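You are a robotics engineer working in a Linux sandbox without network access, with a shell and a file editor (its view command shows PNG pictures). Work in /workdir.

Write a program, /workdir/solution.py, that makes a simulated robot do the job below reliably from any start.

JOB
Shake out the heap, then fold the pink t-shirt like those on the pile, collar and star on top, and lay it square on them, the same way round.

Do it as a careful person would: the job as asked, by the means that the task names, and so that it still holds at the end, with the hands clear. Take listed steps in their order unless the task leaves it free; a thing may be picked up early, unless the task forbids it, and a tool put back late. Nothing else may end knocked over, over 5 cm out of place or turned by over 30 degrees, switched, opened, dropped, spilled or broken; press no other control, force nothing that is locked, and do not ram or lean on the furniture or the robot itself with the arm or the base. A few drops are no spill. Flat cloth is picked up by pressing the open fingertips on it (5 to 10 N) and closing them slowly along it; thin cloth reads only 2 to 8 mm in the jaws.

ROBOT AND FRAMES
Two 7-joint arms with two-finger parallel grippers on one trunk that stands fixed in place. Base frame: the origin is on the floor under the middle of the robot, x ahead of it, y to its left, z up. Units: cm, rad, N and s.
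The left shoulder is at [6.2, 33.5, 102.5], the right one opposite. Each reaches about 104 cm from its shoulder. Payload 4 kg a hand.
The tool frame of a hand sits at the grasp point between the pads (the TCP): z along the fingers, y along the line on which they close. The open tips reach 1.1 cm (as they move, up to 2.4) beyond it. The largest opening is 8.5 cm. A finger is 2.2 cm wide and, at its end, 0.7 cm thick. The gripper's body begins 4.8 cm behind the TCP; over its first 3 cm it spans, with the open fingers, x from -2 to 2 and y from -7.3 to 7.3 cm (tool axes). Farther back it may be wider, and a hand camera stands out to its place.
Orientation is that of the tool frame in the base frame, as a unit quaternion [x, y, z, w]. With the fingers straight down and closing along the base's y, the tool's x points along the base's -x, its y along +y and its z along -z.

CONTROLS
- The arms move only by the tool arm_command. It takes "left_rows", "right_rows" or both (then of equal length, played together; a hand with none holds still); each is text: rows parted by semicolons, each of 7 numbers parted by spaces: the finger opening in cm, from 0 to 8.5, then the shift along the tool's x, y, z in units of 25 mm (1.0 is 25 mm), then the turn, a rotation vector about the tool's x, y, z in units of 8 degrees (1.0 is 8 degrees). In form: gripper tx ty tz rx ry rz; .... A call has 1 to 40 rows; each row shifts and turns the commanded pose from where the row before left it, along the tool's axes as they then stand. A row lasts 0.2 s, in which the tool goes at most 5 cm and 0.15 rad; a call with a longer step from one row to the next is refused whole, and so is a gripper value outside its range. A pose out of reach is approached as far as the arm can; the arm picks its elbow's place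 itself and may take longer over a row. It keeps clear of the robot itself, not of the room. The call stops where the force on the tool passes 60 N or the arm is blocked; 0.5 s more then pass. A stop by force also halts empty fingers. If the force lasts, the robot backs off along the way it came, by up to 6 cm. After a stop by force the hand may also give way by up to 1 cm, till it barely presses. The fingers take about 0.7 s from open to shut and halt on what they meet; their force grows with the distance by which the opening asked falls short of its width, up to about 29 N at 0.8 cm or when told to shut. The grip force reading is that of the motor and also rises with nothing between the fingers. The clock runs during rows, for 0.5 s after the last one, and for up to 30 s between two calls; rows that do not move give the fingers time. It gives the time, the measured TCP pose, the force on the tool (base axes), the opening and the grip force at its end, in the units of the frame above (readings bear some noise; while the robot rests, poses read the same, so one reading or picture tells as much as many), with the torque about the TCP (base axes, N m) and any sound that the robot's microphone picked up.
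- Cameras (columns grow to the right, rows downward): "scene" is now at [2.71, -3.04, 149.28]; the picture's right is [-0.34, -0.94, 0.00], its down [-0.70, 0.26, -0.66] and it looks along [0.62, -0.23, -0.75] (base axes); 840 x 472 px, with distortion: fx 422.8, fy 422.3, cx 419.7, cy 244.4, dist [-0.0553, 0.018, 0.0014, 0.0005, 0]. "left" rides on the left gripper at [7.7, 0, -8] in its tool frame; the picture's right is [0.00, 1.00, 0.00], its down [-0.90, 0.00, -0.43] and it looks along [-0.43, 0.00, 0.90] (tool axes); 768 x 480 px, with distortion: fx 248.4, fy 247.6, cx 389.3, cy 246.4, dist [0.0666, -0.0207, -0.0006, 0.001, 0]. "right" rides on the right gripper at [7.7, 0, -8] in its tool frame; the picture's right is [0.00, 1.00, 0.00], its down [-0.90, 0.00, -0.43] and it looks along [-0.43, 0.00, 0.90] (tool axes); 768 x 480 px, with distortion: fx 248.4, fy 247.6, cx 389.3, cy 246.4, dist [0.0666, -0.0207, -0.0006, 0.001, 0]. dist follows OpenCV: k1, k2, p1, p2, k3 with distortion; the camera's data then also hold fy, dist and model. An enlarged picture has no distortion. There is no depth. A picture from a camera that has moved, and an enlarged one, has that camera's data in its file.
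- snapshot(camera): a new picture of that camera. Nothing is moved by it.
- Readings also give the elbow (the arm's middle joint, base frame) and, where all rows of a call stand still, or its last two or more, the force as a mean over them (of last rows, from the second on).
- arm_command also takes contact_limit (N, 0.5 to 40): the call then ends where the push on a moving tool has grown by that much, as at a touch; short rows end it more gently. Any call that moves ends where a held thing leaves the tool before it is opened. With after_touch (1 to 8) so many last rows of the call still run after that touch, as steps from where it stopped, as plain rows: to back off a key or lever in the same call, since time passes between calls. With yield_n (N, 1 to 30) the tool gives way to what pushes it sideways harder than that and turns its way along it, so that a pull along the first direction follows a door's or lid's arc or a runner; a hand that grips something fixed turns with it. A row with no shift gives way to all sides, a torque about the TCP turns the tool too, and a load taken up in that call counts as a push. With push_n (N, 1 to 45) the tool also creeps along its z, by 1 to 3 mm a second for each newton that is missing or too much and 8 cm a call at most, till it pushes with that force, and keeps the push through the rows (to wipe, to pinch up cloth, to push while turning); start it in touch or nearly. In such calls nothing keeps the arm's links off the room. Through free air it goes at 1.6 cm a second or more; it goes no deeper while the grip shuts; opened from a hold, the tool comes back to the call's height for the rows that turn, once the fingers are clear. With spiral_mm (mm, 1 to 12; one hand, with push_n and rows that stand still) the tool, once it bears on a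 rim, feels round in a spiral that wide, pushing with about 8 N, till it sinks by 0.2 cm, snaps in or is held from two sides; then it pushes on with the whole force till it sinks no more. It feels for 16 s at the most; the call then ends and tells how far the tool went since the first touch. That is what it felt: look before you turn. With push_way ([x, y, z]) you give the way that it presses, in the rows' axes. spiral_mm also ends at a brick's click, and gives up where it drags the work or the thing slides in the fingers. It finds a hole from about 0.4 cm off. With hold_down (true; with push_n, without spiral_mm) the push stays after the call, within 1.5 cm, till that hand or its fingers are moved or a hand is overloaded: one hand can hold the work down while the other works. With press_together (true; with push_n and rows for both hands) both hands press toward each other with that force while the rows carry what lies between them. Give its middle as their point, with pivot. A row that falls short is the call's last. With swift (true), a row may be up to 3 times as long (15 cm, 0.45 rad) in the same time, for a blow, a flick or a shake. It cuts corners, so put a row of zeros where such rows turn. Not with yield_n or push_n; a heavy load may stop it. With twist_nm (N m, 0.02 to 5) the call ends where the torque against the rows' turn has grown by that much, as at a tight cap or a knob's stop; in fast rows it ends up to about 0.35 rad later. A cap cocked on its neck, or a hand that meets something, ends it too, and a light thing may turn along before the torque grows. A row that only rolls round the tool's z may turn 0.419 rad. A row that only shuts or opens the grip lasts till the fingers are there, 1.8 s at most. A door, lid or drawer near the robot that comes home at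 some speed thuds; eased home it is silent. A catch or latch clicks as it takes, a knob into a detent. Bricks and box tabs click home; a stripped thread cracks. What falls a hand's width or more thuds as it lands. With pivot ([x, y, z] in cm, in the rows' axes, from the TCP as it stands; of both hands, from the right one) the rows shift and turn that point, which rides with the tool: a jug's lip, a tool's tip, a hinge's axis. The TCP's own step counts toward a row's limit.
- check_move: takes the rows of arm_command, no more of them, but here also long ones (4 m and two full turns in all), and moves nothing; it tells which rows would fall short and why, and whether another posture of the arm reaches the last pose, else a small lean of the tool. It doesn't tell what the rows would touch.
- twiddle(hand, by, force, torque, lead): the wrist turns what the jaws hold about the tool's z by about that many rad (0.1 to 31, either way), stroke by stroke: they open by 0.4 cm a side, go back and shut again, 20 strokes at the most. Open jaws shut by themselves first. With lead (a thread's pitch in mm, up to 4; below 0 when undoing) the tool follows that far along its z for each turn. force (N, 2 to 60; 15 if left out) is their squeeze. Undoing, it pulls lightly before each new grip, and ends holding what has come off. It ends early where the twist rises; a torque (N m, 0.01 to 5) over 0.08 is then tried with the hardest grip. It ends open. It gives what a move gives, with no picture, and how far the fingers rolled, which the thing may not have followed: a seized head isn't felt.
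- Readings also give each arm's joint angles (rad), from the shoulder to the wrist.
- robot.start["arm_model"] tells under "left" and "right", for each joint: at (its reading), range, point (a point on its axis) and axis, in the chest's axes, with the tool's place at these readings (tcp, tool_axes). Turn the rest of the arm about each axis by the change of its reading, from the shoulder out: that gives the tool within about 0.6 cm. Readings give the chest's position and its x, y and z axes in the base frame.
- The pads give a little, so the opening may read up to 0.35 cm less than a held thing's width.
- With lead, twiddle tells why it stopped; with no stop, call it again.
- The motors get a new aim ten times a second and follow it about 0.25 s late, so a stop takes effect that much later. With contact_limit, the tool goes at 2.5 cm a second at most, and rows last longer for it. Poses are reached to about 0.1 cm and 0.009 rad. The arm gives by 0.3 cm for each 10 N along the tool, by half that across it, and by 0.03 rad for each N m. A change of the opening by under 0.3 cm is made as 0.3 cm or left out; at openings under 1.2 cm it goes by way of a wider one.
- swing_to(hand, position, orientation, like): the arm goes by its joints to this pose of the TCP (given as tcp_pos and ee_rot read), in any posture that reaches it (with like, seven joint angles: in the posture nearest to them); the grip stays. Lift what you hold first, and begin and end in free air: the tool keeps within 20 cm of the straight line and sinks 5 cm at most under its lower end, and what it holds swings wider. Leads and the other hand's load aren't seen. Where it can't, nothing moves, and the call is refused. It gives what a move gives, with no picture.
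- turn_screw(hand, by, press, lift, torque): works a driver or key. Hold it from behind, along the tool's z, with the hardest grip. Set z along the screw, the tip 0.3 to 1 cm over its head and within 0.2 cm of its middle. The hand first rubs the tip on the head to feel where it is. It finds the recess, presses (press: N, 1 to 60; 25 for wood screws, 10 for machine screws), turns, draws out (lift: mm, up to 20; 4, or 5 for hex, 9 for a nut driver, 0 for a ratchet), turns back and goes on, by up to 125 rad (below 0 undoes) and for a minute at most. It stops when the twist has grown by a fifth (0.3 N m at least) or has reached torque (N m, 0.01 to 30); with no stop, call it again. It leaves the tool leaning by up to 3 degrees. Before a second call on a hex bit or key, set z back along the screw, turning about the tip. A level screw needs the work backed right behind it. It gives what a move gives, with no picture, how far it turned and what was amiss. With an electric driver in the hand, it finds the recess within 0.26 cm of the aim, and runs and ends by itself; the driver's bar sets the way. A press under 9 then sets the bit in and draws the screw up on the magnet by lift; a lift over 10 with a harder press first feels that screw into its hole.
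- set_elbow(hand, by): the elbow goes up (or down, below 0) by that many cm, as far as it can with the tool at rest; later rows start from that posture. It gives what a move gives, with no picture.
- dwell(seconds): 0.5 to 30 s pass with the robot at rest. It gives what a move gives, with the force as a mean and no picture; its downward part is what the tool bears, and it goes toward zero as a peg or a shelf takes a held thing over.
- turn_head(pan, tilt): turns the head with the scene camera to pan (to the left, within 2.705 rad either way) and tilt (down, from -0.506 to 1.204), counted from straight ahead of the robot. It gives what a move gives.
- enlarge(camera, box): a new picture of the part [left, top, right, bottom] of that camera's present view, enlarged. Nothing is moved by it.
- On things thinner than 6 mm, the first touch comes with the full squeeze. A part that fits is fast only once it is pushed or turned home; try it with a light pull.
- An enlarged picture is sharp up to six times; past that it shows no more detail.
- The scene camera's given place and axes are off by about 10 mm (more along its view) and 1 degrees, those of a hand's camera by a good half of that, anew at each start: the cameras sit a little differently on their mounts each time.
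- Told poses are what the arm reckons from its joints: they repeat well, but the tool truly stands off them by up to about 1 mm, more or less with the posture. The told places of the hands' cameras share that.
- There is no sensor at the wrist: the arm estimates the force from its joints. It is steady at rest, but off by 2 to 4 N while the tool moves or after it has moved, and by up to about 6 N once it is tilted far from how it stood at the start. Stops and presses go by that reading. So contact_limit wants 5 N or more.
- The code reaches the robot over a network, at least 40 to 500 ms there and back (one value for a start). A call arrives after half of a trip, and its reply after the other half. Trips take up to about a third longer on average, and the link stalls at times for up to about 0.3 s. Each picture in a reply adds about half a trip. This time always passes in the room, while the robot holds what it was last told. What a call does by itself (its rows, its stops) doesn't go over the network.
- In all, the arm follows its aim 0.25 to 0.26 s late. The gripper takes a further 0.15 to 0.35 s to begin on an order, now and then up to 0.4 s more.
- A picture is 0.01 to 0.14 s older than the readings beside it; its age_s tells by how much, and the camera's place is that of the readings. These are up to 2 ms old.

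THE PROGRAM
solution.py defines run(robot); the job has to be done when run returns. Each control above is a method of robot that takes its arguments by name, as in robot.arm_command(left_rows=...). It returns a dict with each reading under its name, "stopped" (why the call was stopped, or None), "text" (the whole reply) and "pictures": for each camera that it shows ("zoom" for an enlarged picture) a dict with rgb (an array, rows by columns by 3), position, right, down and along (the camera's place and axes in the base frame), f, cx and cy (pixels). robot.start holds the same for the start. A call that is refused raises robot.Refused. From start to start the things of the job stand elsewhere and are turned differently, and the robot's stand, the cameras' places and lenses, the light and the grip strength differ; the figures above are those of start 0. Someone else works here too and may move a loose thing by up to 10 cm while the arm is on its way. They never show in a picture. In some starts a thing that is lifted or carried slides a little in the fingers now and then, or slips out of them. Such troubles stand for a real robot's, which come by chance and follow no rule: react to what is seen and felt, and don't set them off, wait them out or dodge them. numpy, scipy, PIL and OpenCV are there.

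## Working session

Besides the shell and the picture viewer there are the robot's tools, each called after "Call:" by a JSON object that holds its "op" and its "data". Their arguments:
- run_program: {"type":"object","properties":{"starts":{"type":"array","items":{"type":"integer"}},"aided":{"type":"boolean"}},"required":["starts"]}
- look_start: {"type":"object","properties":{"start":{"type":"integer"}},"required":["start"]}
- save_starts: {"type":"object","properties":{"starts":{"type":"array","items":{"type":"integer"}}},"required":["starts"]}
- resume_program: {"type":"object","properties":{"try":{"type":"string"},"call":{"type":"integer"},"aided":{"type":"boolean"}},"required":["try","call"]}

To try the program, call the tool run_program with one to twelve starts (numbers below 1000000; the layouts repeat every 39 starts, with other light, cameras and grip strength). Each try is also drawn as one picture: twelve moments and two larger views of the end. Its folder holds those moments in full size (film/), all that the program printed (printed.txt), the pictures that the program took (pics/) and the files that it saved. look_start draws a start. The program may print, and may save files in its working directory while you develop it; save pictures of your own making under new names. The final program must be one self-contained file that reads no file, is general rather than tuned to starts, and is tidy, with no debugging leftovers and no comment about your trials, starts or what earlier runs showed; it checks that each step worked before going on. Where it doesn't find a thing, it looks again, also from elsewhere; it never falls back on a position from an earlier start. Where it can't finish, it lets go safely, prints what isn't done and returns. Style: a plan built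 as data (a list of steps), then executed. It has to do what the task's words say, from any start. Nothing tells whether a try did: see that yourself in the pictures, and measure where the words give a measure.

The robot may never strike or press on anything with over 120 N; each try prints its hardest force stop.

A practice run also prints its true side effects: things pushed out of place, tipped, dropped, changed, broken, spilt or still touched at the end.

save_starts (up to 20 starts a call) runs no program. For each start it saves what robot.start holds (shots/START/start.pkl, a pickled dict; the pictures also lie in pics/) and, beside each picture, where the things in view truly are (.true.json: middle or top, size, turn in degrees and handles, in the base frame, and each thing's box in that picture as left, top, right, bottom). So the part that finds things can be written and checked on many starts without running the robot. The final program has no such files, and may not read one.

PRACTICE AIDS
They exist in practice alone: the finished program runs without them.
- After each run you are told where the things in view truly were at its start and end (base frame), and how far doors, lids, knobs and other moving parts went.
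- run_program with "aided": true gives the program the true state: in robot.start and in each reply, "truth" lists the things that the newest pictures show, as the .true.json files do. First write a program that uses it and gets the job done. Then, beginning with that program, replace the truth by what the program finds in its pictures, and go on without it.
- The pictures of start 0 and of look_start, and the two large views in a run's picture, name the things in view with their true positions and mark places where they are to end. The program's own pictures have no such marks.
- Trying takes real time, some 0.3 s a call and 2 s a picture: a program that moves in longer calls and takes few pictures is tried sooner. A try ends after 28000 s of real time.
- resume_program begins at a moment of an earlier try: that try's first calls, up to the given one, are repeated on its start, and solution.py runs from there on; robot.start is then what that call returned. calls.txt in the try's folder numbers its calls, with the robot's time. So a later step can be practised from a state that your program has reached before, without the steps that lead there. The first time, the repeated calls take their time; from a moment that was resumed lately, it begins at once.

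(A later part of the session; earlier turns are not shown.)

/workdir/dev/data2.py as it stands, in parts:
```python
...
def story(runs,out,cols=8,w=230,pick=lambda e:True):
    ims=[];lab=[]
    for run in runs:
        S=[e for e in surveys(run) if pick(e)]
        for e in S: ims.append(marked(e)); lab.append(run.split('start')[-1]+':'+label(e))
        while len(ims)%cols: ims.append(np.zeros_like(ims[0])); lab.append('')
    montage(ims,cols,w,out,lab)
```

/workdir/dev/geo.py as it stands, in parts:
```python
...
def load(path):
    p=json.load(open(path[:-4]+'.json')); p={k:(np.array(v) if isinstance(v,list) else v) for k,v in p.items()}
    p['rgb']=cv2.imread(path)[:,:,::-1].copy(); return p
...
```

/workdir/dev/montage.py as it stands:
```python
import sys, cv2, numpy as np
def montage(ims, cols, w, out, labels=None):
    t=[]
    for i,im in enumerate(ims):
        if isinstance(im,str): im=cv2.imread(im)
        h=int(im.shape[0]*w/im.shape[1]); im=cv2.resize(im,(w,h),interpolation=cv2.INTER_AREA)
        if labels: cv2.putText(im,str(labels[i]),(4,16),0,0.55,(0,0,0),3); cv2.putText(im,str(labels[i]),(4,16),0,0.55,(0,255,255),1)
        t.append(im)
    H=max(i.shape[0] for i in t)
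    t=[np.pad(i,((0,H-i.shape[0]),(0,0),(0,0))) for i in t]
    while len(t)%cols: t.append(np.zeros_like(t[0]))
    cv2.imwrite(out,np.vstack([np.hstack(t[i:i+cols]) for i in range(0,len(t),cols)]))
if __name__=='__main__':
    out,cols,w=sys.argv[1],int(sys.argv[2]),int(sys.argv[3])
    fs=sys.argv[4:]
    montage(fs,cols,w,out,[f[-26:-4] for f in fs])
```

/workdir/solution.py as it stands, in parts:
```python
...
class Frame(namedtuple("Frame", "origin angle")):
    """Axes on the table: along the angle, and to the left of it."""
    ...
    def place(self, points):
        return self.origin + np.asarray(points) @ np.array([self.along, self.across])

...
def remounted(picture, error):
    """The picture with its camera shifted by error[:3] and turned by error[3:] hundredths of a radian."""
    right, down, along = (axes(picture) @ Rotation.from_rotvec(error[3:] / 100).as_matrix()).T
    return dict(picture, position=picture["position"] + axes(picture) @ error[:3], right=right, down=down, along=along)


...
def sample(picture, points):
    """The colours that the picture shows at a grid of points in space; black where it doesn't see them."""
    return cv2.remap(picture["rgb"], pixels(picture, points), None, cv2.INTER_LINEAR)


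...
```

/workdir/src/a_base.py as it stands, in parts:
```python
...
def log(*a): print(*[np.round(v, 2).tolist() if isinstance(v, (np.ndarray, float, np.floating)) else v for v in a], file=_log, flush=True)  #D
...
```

```bash
cd /workdir; cat > dev/brief.py <<'E'
import sys,re
for ln in open(sys.argv[1]+'/log.txt'):
    ln=ln.rstrip()
    if ln.startswith('  P'): continue
    if ln.startswith('  T'):
        if ' scene ' in ln and 'all' in sys.argv or 'all' not in sys.argv and False: print(re.sub(r"\{'corners': |\}|,",'',ln)[:240])
        continue
    print(ln.replace(',','')[:200])
E
python dev/brief.py runs/008_start14 all | tail -n +18; python - <<'E'
import sys,cv2,numpy as np,glob
sys.path.insert(0,'/workdir/dev')
from montage import montage
fs=sorted(glob.glob('/workdir/runs/008_start14/pics/*zoom.png'))
ims=[cv2.imread(f)[20:350,130:650] for f in fs]
montage(ims,5,384,'/workdir/view/a.png',[f[-12:-9] for f in fs])
E
```

```text
PINCH {'left': ([91.0 8.7] [0.55 -0.07 -0.83] -5) 'right': ([89.5 -16.6] [0.44 0.03 -0.9] 2)}
#20 t=144.3 n=15 real=22  l:[89.77 9.3 79.82] g0.21 F[2.4 0.2 2.9] q[0.682 -0.112] r:[88.35 -16.69 79.84] g0.21 F[1.4 -4.8 2.7] q[0.939 0.052]
  T 23 scene [[92.5 8.7 78.5] [91.5 -16.6 77.8] [58.0 -18.9 80.0] [57.0 14.5 78.4]] [49.6 -3.0 77.1] 0.89 80.0 [[91.1 -17.5 77.5] [92.6 9.7 78.1] [57.5 18.0 78.0] [55.1 -22.5 77.5]]
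#24 t=155.7 n=39 real=117  l:[57.66 -3.8 116.3] g8.51 F[0.0 1.8 0.9] q[1.337 -0.3] r:[49.55 -45.17 111.44] g8.51 F[-1.3 0.5 -1.5] q[1.279 1.018]
  T 26 scene [[90.3 -2.8 79.0] [89.9 -6.0 79.6] [59.2 -18.4 80.0] [58.9 13.9 78.4]] [50.0 -2.9 77.2] 0.72 80.1 [[90.2 -12.1 78.8] [93.1 3.0 77.3] [59.9 17.2 77.9] [48.6 -8.4 77.0]]
SURVEY 1118.56 [48.5 -22.75] [93.25 17.25]
  T 27 scene [[90.3 -2.8 79.0] [89.9 -6.0 79.6] [59.2 -18.4 80.0] [58.9 13.9 78.4]] [50.0 -2.9 77.2] 0.72 80.1 [[90.2 -12.1 78.8] [93.1 3.0 77.3] [59.9 17.2 77.9] [48.6 -8.4 77.0]]
EDGES 1 [13.2 18.0 20.4 18.4 16.5 13.7 12.1 11.1 10.2 9.6 8.9] 43.9
EDGES -1 [12.9 18.3 19.1 18.1 15.9 13.7 12.4 11.0 10.4 9.5 8.7] 43.9
STEP fold the sleeves and sides in 155.7
PINCH {'right': ([59.5 -20.1] [0.0 0.02 -1.0] -2)}
#28 t=160.6 n=14 real=35  l:[49.65 35.15 111.45] g8.51 F[0.8 -0.1 -0.2] q[1.155 0.618] r:[59.36 -20.33 79.77] g0.28 F[1.4 -4.9 8.2] q[0.993 0.239]
  T 30 scene [[90.3 -2.8 79.0] [89.9 -6.0 79.6] [59.7 -18.6 77.9] [58.9 13.9 78.4]] [50.2 -3.1 77.2] 0.71 80.1 [[90.2 -12.1 78.8] [93.1 3.0 77.3] [59.8 17.2 77.9] [48.9 -8.6 77.1]]
#31 t=163.2 n=6 real=32  r:[58.67 -4.66 82.55] g0.28 F[0.2 -2.5 1.5] q[1.164 -0.099]
EDGE [np.float64(3.0) np.float64(9.2) np.float64(9.4) np.float64(9.3) np.float64(9.5) np.float64(9.4) np.float64(9.4) np.float64(9.3) np.float64(9.5)]
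FLAP right 1.2 0.1
  T 33 scene [[90.3 -2.8 79.0] [89.5 -5.5 79.6] [58.0 -2.7 78.8] [58.9 13.9 78.4]] [50.0 -2.8 77.1] 0.62 81.5 [[90.5 -11.6 78.1] [93.1 3.0 77.3] [59.8 17.2 77.9] [50.8 -11.8 77.6]]
PINCH {'left': ([60.6 14.7] [-0.0 -0.02 -1.0] -2)}
#34 t=169.5 n=22 real=66  l:[60.87 15.24 79.8] g0.39 F[2.3 6.1 8.8] q[1.007 0.08] r:[49.6 -45.18 111.39] g8.51 F[-0.5 -0.7 1.8] q[1.288 1.033]
   MISSED 0.72 {'left': [60.6 14.8 79.3] 'right': [49.7 -45.1 111.3]} time_s: 169.5
left_tcp_pos: [60.87 15.24 79.8]
left_ee_rot: [1.0 -0.014 0.002 0.004]
left_contact_force: [2.3 6.1 8.8]
left_ft_torque: [-0.51 0.42 -0.07]
left_finger_gap: 0.39
left_gripper_force: 7.1
left_joint angles: [0.588 0.92 0.539 1.351 -0.515 1.007 0.08]
left_elbow: [34.29 14.91 127.69]
right_tcp_pos: [49.6 -45.18 111.39]
right_ee_rot: [0.97 0.174 0.167 -0.031]
right_c
  T 36 scene [[90.1 -2.8 79.0] [89.5 -5.5 79.6] [57.9 -2.3 77.8] [59.0 14.1 77.3]] [50.1 -2.6 77.2] 0.62 80.6 [[90.5 -11.7 78.1] [93.1 3.0 77.3] [58.3 15.4 77.1] [50.7 -11.7 77.5]]
#37 t=173.1 n=8 real=43  l:[59.04 -3.09 83.34] g0.37 F[1.0 -0.1 -0.3] q[1.246 -0.295]
EDGE [np.float64(9.9) np.float64(9.9) np.float64(10.0) np.float64(9.8) np.float64(9.9) np.float64(10.2) np.float64(10.3) np.float64(10.3) np.float64(4.7)]
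FLAP left -0.1 0.65
#39 t=174.3 n=1 real=14  l:[59.02 -4.16 83.32] g0.37 F[2.0 0.4 1.2] q[1.262 -0.319]
EDGE [np.float64(9.4) np.float64(9.4) np.float64(9.5) np.float64(9.6) np.float64(9.4) np.float64(9.7) np.float64(10.0) np.float64(9.8) np.float64(9.6)]
FLAP left -1.14 0.25
  T 41 scene [[90.1 -2.9 79.1] [89.5 -5.5 79.6] [57.6 -2.6 77.9] [56.9 -4.5 80.2]] [50.0 -2.7 77.2] 0.51 82.0 [[50.7 -11.8 77.5] [91.5 -10.7 77.3] [93.1 3.0 77.3] [51.2 4.8 78.0]]
#42 t=178.9 n=10 real=34  l:[57.66 -3.87 116.29] g8.51 F[0.8 0.9 -0.9] q[1.356 -0.223] r:[49.64 -45.19 111.43] g8.51 F[-0.8 0.1 2.2] q[1.29 1.033]
  T 44 scene [[90.1 -2.9 79.1] [89.6 -5.5 79.6] [57.6 -2.6 77.6] [57.1 -3.9 79.4]] [50.0 -2.7 77.2] 0.52 80.8 [[90.5 -11.7 78.1] [93.1 3.0 77.3] [51.6 5.8 78.1] [50.7 -11.8 77.5]]
SURVEY 794.0 [48.5 -13.5] [93.0 6.5]
  T 45 scene [[90.1 -2.9 79.1] [89.6 -5.5 79.6] [57.6 -2.6 77.6] [57.1 -3.9 79.4]] [50.0 -2.7 77.2] 0.52 80.8 [[90.5 -11.7 78.1] [93.1 3.0 77.3] [51.6 5.8 78.1] [50.7 -11.8 77.5]]
EDGES 1 [9.8 9.7 9.8 9.9 9.8 9.4 9.5 9.8 9.7 9.5 8.7] 43.6
EDGES -1 [9.6 9.7 9.8 10.0 9.9 9.7 9.9 9.8 9.7 9.3 8.4] 43.6
STEP fold the hem to the collar 178.9
PINCH {'left': ([87.8 1.5] [0.49 -0.21 -0.85] -21) 'right': ([87.4 -9.6] [0.41 0.15 -0.9] 18)}
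#46 t=184.4 n=16 real=38  l:[86.8 2.33 79.97] g0.28 F[1.0 2.4 4.2] q[0.745 0.25] r:[86.27 -10.05 80.0] g0.44 F[0.1 -5.3 6.2] q[0.941 0.361]
  T 49 scene [[90.5 -2.3 78.6] [88.4 -4.7 79.5] [57.6 -2.7 77.6] [57.2 -3.9 79.5]] [50.0 -2.7 77.2] 0.5 80.8 [[90.8 -9.6 78.6] [91.5 3.3 79.2] [51.6 5.8 78.2] [50.7 -11.8 77.5]]
#50 t=188.2 n=10 real=46  l:[80.05 3.78 87.34] g0.28 F[1.8 0.5 -1.8] q[0.86 0.991] r:[79.28 -11.55 87.22] g0.44 F[3.2 -1.2 0.3] q[0.874 1.206]
  T 51 scene [[83.4 -0.9 82.4] [78.9 -4.9 84.7] [57.6 -2.7 77.7] [57.2 -3.8 79.4]] [50.0 -2.7 77.2] 0.43 87.1 [[83.3 -8.9 85.6] [84.6 1.7 85.2] [51.6 5.8 78.1] [50.7 -11.8 77.5]]
#52 t=191.3 n=11 real=39  l:[68.04 4.29 88.86] g0.28 F[2.4 -0.1 0.3] q[0.768 2.349] r:[67.25 -11.34 88.89] g0.39 F[-0.8 0.7 0.3] q[0.798 2.609]
  T 53 scene [[70.0 -1.5 86.7] [65.6 -7.6 82.6] [57.6 -2.7 77.6] [57.2 -3.8 79.4]] [50.0 -2.7 77.2] 0.33 88.7 [[73.7 -14.0 81.0] [75.0 6.0 81.1] [51.6 5.8 78.1] [50.7 -11.8 77.5]]
#54 t=193.5 n=6 real=22  l:[56.17 4.68 81.78] g0.28 F[0.6 1.3 -0.6] q[0.585 2.728] r:[55.37 -11.01 81.91] g0.39 F[2.0 -1.9 -1.0] q[0.562 2.791]
  T 55 scene [[54.5 -0.4 78.2] [54.6 -8.4 78.2] [57.6 -2.7 77.5] [57.0 -4.0 79.0]] [50.0 -2.7 77.2] 0.28 83.1 [[70.6 -13.3 78.6] [70.5 5.5 79.3] [51.6 5.9 78.0] [50.7 -11.8 77.5]]
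#58 t=200.2 n=16 real=31  l:[57.71 -3.94 116.2] g8.51 F[1.1 0.4 -1.0] q[1.386 -0.138] r:[49.63 -45.17 111.5] g8.51 F[0.4 -1.2 -0.8] q[1.225 0.874]
  T 60 scene [[54.3 -0.1 78.2] [54.6 -8.4 78.3] [57.6 -2.7 77.5] [57.0 -4.1 79.1]] [50.0 -2.7 77.2] 0.28 82.7 [[70.8 -13.3 78.3] [70.6 5.4 79.2] [51.6 5.9 78.0] [50.7 -11.8 77.4]]
SURVEY 404.94 [49.0 -13.75] [71.5 6.5]
  T 61 scene [[54.3 -0.1 78.2] [54.6 -8.4 78.3] [57.6 -2.7 77.5] [57.0 -4.1 79.1]] [50.0 -2.7 77.2] 0.28 82.7 [[70.8 -13.3 78.3] [70.6 5.4 79.2] [51.6 5.9 78.0] [50.7 -11.8 77.4]]
EDGES 1 [9.6 9.4 9.8 10.1 9.5 8.1] 23.6
EDGES -1 [9.3 9.4 9.8 10.2 10.2 9.5] 23.6
BUNDLE [60.66 -3.43] -3.54 21.5 19.5
STEP lay it on the pile 200.2
#62 t=203.4 n=4 real=3  l:[63.39 31.67 108.32] g8.51 F[1.3 2.0 -1.5] q[1.332 0.335] r:[49.58 -45.27 111.48] g8.51 F[1.2 -1.6 -2.0] q[1.225 0.88]
pile [66.71 31.93] 3.73 21.8 18.6 80.88 star [-2.69 0.16] 43.06
PINCH {'left': ([67.5 2.0] [-0.01 -0.37 -0.93] 88) 'right': ([67.0 -10.0] [0.02 0.54 -0.84] -92)}
#64 t=209.3 n=18 real=63  l:[67.78 2.78 80.41] g0.76 F[4.7 -0.3 7.4] q[1.342 -1.325] r:[66.98 -11.4 80.39] g0.81 F[5.9 -0.1 9.1] q[1.065 -1.164]
   MISSED 0.73 {'left': [67.5 2.9 79.8] 'right': [66.9 -11.2 79.7]} time_s: 209.3
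left_tcp_pos: [67.78 2.78 80.41]
left_ee_rot: [0.704 0.685 -0.133 0.134]
left_contact_force: [4.7 -0.3 7.4]
left_ft_torque: [-0.01 0.17 -0.08]
left_finger_gap: 0.76
left_gripper_force: 20.3
left_joint angles: [0.613 1.162 0.857 1.004 -1.199 1.342 -1.325]
left_elbow: [38.2 11.33 118.8]
right_tcp_pos: [66.98 -11.4 80.39]
right_ee_rot: [-0.668 0.688 0.195 0.205]
ri
  T 67 scene [[54.1 0.2 78.0] [54.8 -8.8 78.2] [57.6 -2.8 77.5] [57.0 -4.2 79.0]] [50.2 -2.9 77.2] 0.25 82.4 [[67.6 -13.4 77.1] [69.1 5.5 77.1] [51.6 5.9 77.8] [50.8 -12.0 77.4]]
#68 t=213.3 n=8 real=49  l:[60.72 3.24 106.27] g0.76 F[0.7 -0.4 -0.8] q[1.463 -1.41] r:[60.06 -11.04 106.33] g0.71 F[0.3 -1.8 -0.6] q[1.22 -1.349]
  T 69 scene [[60.6 2.8 87.0] [58.8 -12.1 88.2] [62.5 -3.1 91.2] [61.2 -3.3 90.4]] [62.5 -4.0 83.4] 0.09 106.5 [[61.0 -13.1 103.7] [62.9 5.8 98.1] [57.3 5.2 87.7] [55.2 -12.5 90.8]]
#72 t=216.9 n=10 real=47  l:[75.95 39.54 105.1] g0.71 F[0.7 0.5 -0.8] q[1.126 -0.325] r:[76.71 25.3 104.7] g0.71 F[3.1 -2.0 -1.9] q[0.627 -1.576]
  T 73 scene [[78.9 39.6 86.1] [79.5 25.6 86.4] [80.6 33.5 90.3] [79.7 33.8 89.6]] [82.8 33.1 83.3] 0.1 105.0 [[75.1 23.9 87.3] [82.4 24.1 84.3] [81.6 43.0 84.8] [75.8 42.0 86.5]]
#76 t=219.4 n=4 real=25  l:[71.99 39.41 99.65] g0.71 F[1.5 1.0 1.2] q[1.229 -0.506] r:[72.71 25.0 99.25] g0.71 F[2.8 -1.5 -0.3] q[0.819 -1.695]
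  T 77 scene [[74.1 39.3 81.3] [75.0 25.3 81.3] [75.7 33.0 84.1] [74.5 33.5 83.6]] [78.9 32.6 77.7] 0.12 99.5 [[70.6 23.6 81.6] [78.6 23.2 81.6] [77.5 42.4 80.1] [70.1 41.5 84.3]]
#78 t=221.2 n=4 real=27  l:[64.97 38.98 93.06] g0.69 F[0.7 1.6 -1.2] q[1.388 -0.649] r:[65.6 24.45 92.76] g0.69 F[0.7 -0.5 2.1] q[0.997 -1.789]
  T 79 scene [[74.1 39.3 81.3] [74.3 24.6 81.9] [74.7 32.9 82.0] [73.8 32.8 81.8]] [78.6 32.4 77.4] 0.21 92.9 [[65.2 21.8 84.8] [79.2 23.7 80.0] [77.4 42.1 80.7] [64.0 41.5 87.5]]
#80 t=223.2 n=5 real=41  l:[57.85 38.45 85.16] g0.71 F[3.9 -1.3 4.2] q[1.431 -0.644] r:[58.48 23.96 84.88] g0.71 F[1.4 0.5 4.7] q[1.014 -1.78]
  T 81 scene [[71.7 40.3 82.6] [72.1 24.0 81.8] [71.0 32.5 84.0] [71.2 32.7 83.2]] [77.7 32.5 81.3] 0.29 85.1 [[57.9 22.0 81.8] [77.5 23.5 81.9] [75.9 42.3 81.7] [56.6 40.9 82.0]]
#84 t=229.9 n=17 real=69  l:[63.46 32.05 108.25] g8.51 F[0.6 0.3 -1.4] q[1.292 0.257] r:[49.69 -45.21 111.47] g8.49 F[-0.6 -1.5 -0.6] q[1.189 0.695]
  T 86 scene [[71.4 40.1 82.7] [71.8 24.0 81.6] [70.3 32.2 84.1] [70.7 32.6 83.3]] [76.8 32.2 81.3] 0.31 84.7 [[55.3 22.2 83.5] [76.6 23.2 81.6] [75.3 42.0 81.8] [55.0 40.7 82.2]]
pile [65.59 31.73] 3.2 22.9 20.6 83.38 star [-1.43 -0.19] 43.69
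#87 t=231.9 n=3 real=3  l:[51.61 5.25 103.31] g8.51 F[1.3 0.8 -0.8] q[0.791 -0.192] r:[49.67 -45.19 111.43] g8.49 F[-1.1 -0.8 0.4] q[1.189 0.689]
  T 89 scene [[71.4 40.1 82.7] [71.8 24.0 81.6] [70.3 32.2 84.1] [70.7 32.6 83.3]] [76.8 32.2 81.3] 0.31 84.7 [[55.3 22.2 83.5] [76.6 23.2 81.6] [75.3 42.0 81.8] [55.0 40.7 82.2]]
STEP take the hands away 231.9
#90 t=234.2 n=3 real=3  l:[49.71 35.21 111.48] g8.51 F[-0.4 -1.3 -0.4] q[1.162 0.649] r:[49.69 -45.22 111.41] g8.49 F[0.2 -2.8 0.1] q[1.189 0.689]
```

View /workdir/view/a.png

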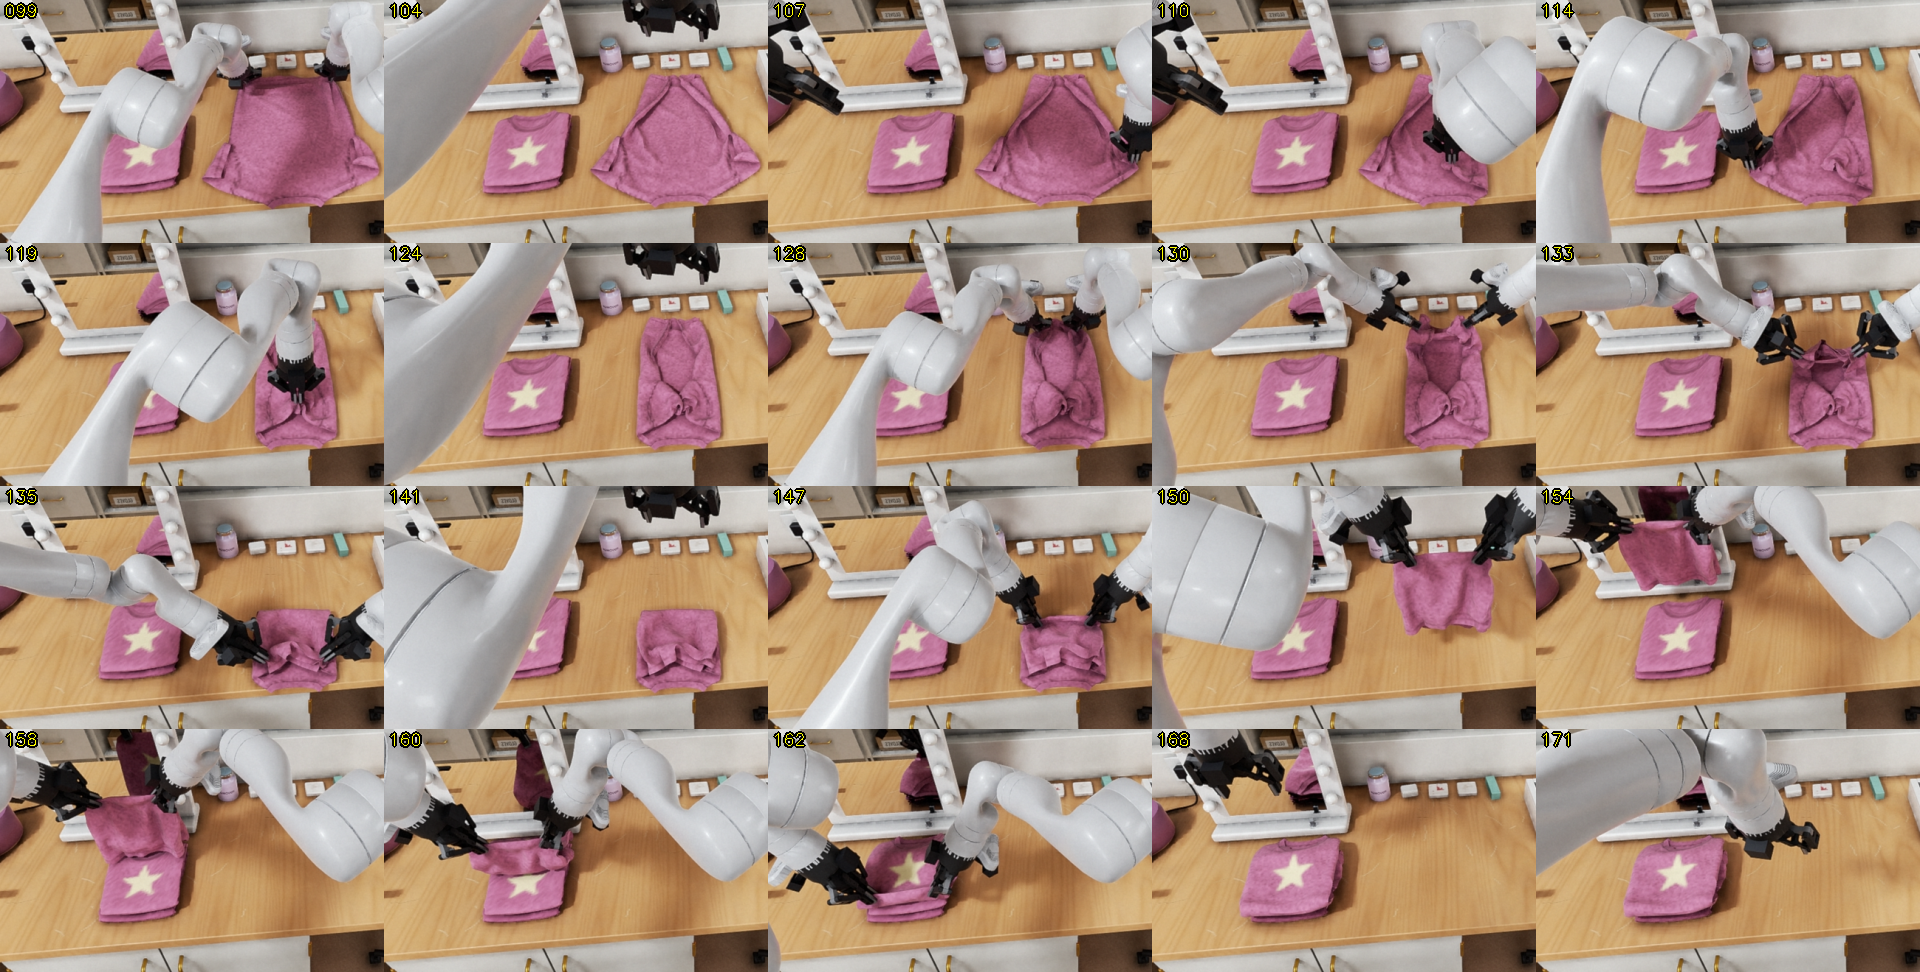

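```bash
cd /workdir; ls runs/008_start14/pics | grep png | tail -16 | tr '\n' ' '
cp -r src src_008; python - <<'E'
import sys,cv2,numpy as np,glob
sys.path.insert(0,'/workdir/dev'); sys.path.insert(0,'/workdir')
from montage import montage
import solution as S
from geo import load
P='/workdir/runs/008_start14/pics/'
err=np.array([-0.4, 0.2, 0.05, 0.1, 0.04, -1.35])
ims=[]
fs=sorted(glob.glob(P+'*left.png'))
for f,z in ((P+'143_left.png',80.3),(fs[-2],82.3)):
    p=S.remounted(load(f),err)
    X,Y=np.meshgrid(np.arange(84,50,-.05),np.arange(49,15,-.05),indexing='ij')
    im=S.sample(p,np.dstack([X,Y,np.full_like(X,z)]))[:,:,::-1].copy()
    c=S.Frame(np.array([67.3,32.1]),4).place(np.array([(-1,-1),(-1,1),(1,1),(1,-1)])*(11.45,9.45))
    cv2.polylines(im,[np.int32(np.c_[(49-c[:,1])*20,(84-c[:,0])*20])],True,(0,255,0),1)
    ims.append(im)
ims.append(cv2.imread(P+'171_zoom.png')[130:330,180:380])
ims+=[cv2.imread(fs[-1])[0:400,0:500],cv2.imread(P+'155_left.png'),cv2.imread(P+'156_right.png')]
montage(ims,3,640,'/workdir/view/a.png')
E
```

```text
147_zoom.png 150_zoom.png 151_left.png 152_right.png 154_zoom.png 155_left.png 156_right.png 158_zoom.png 160_zoom.png 162_zoom.png 163_left.png 164_right.png 167_left.png 168_zoom.png 170_left.png 171_zoom.png 
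```

View /workdir/view/a.png

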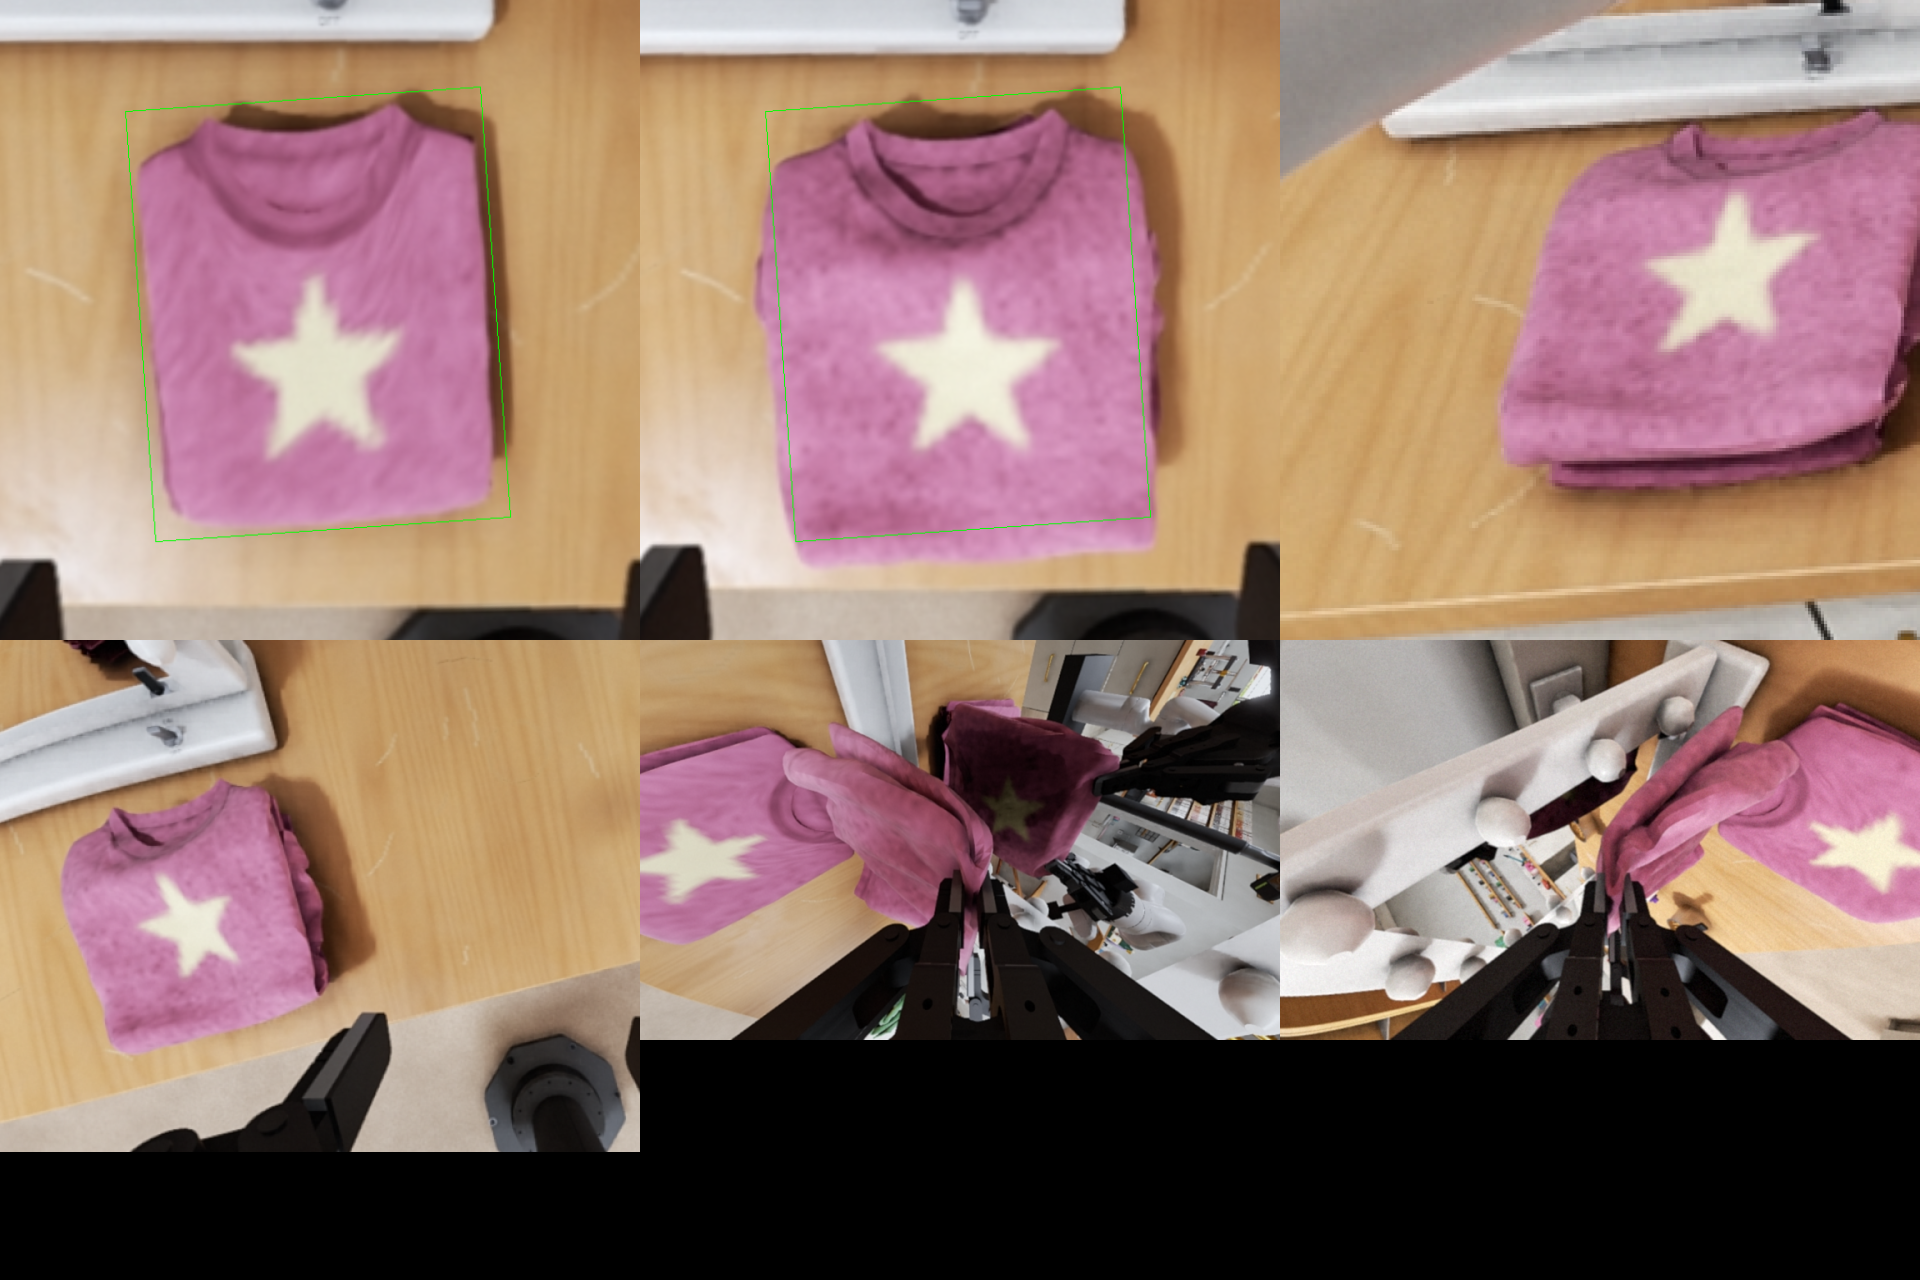

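```bash
cd /workdir/dev; python - <<'E'
from data2 import *
story([f'/workdir/runs/006_start{n}' for n in range(12,18)],'/workdir/view/a.png',cols=8,w=240,pick=lambda e:e['step'][:4]!='fold' and e['step'][:3]!='lay')
story([f'/workdir/runs/006_start{n}' for n in range(18,24)],'/workdir/view/b.png',cols=8,w=240,pick=lambda e:e['step'][:4]!='fold' and e['step'][:3]!='lay')
E
```

```text
(no output)
```

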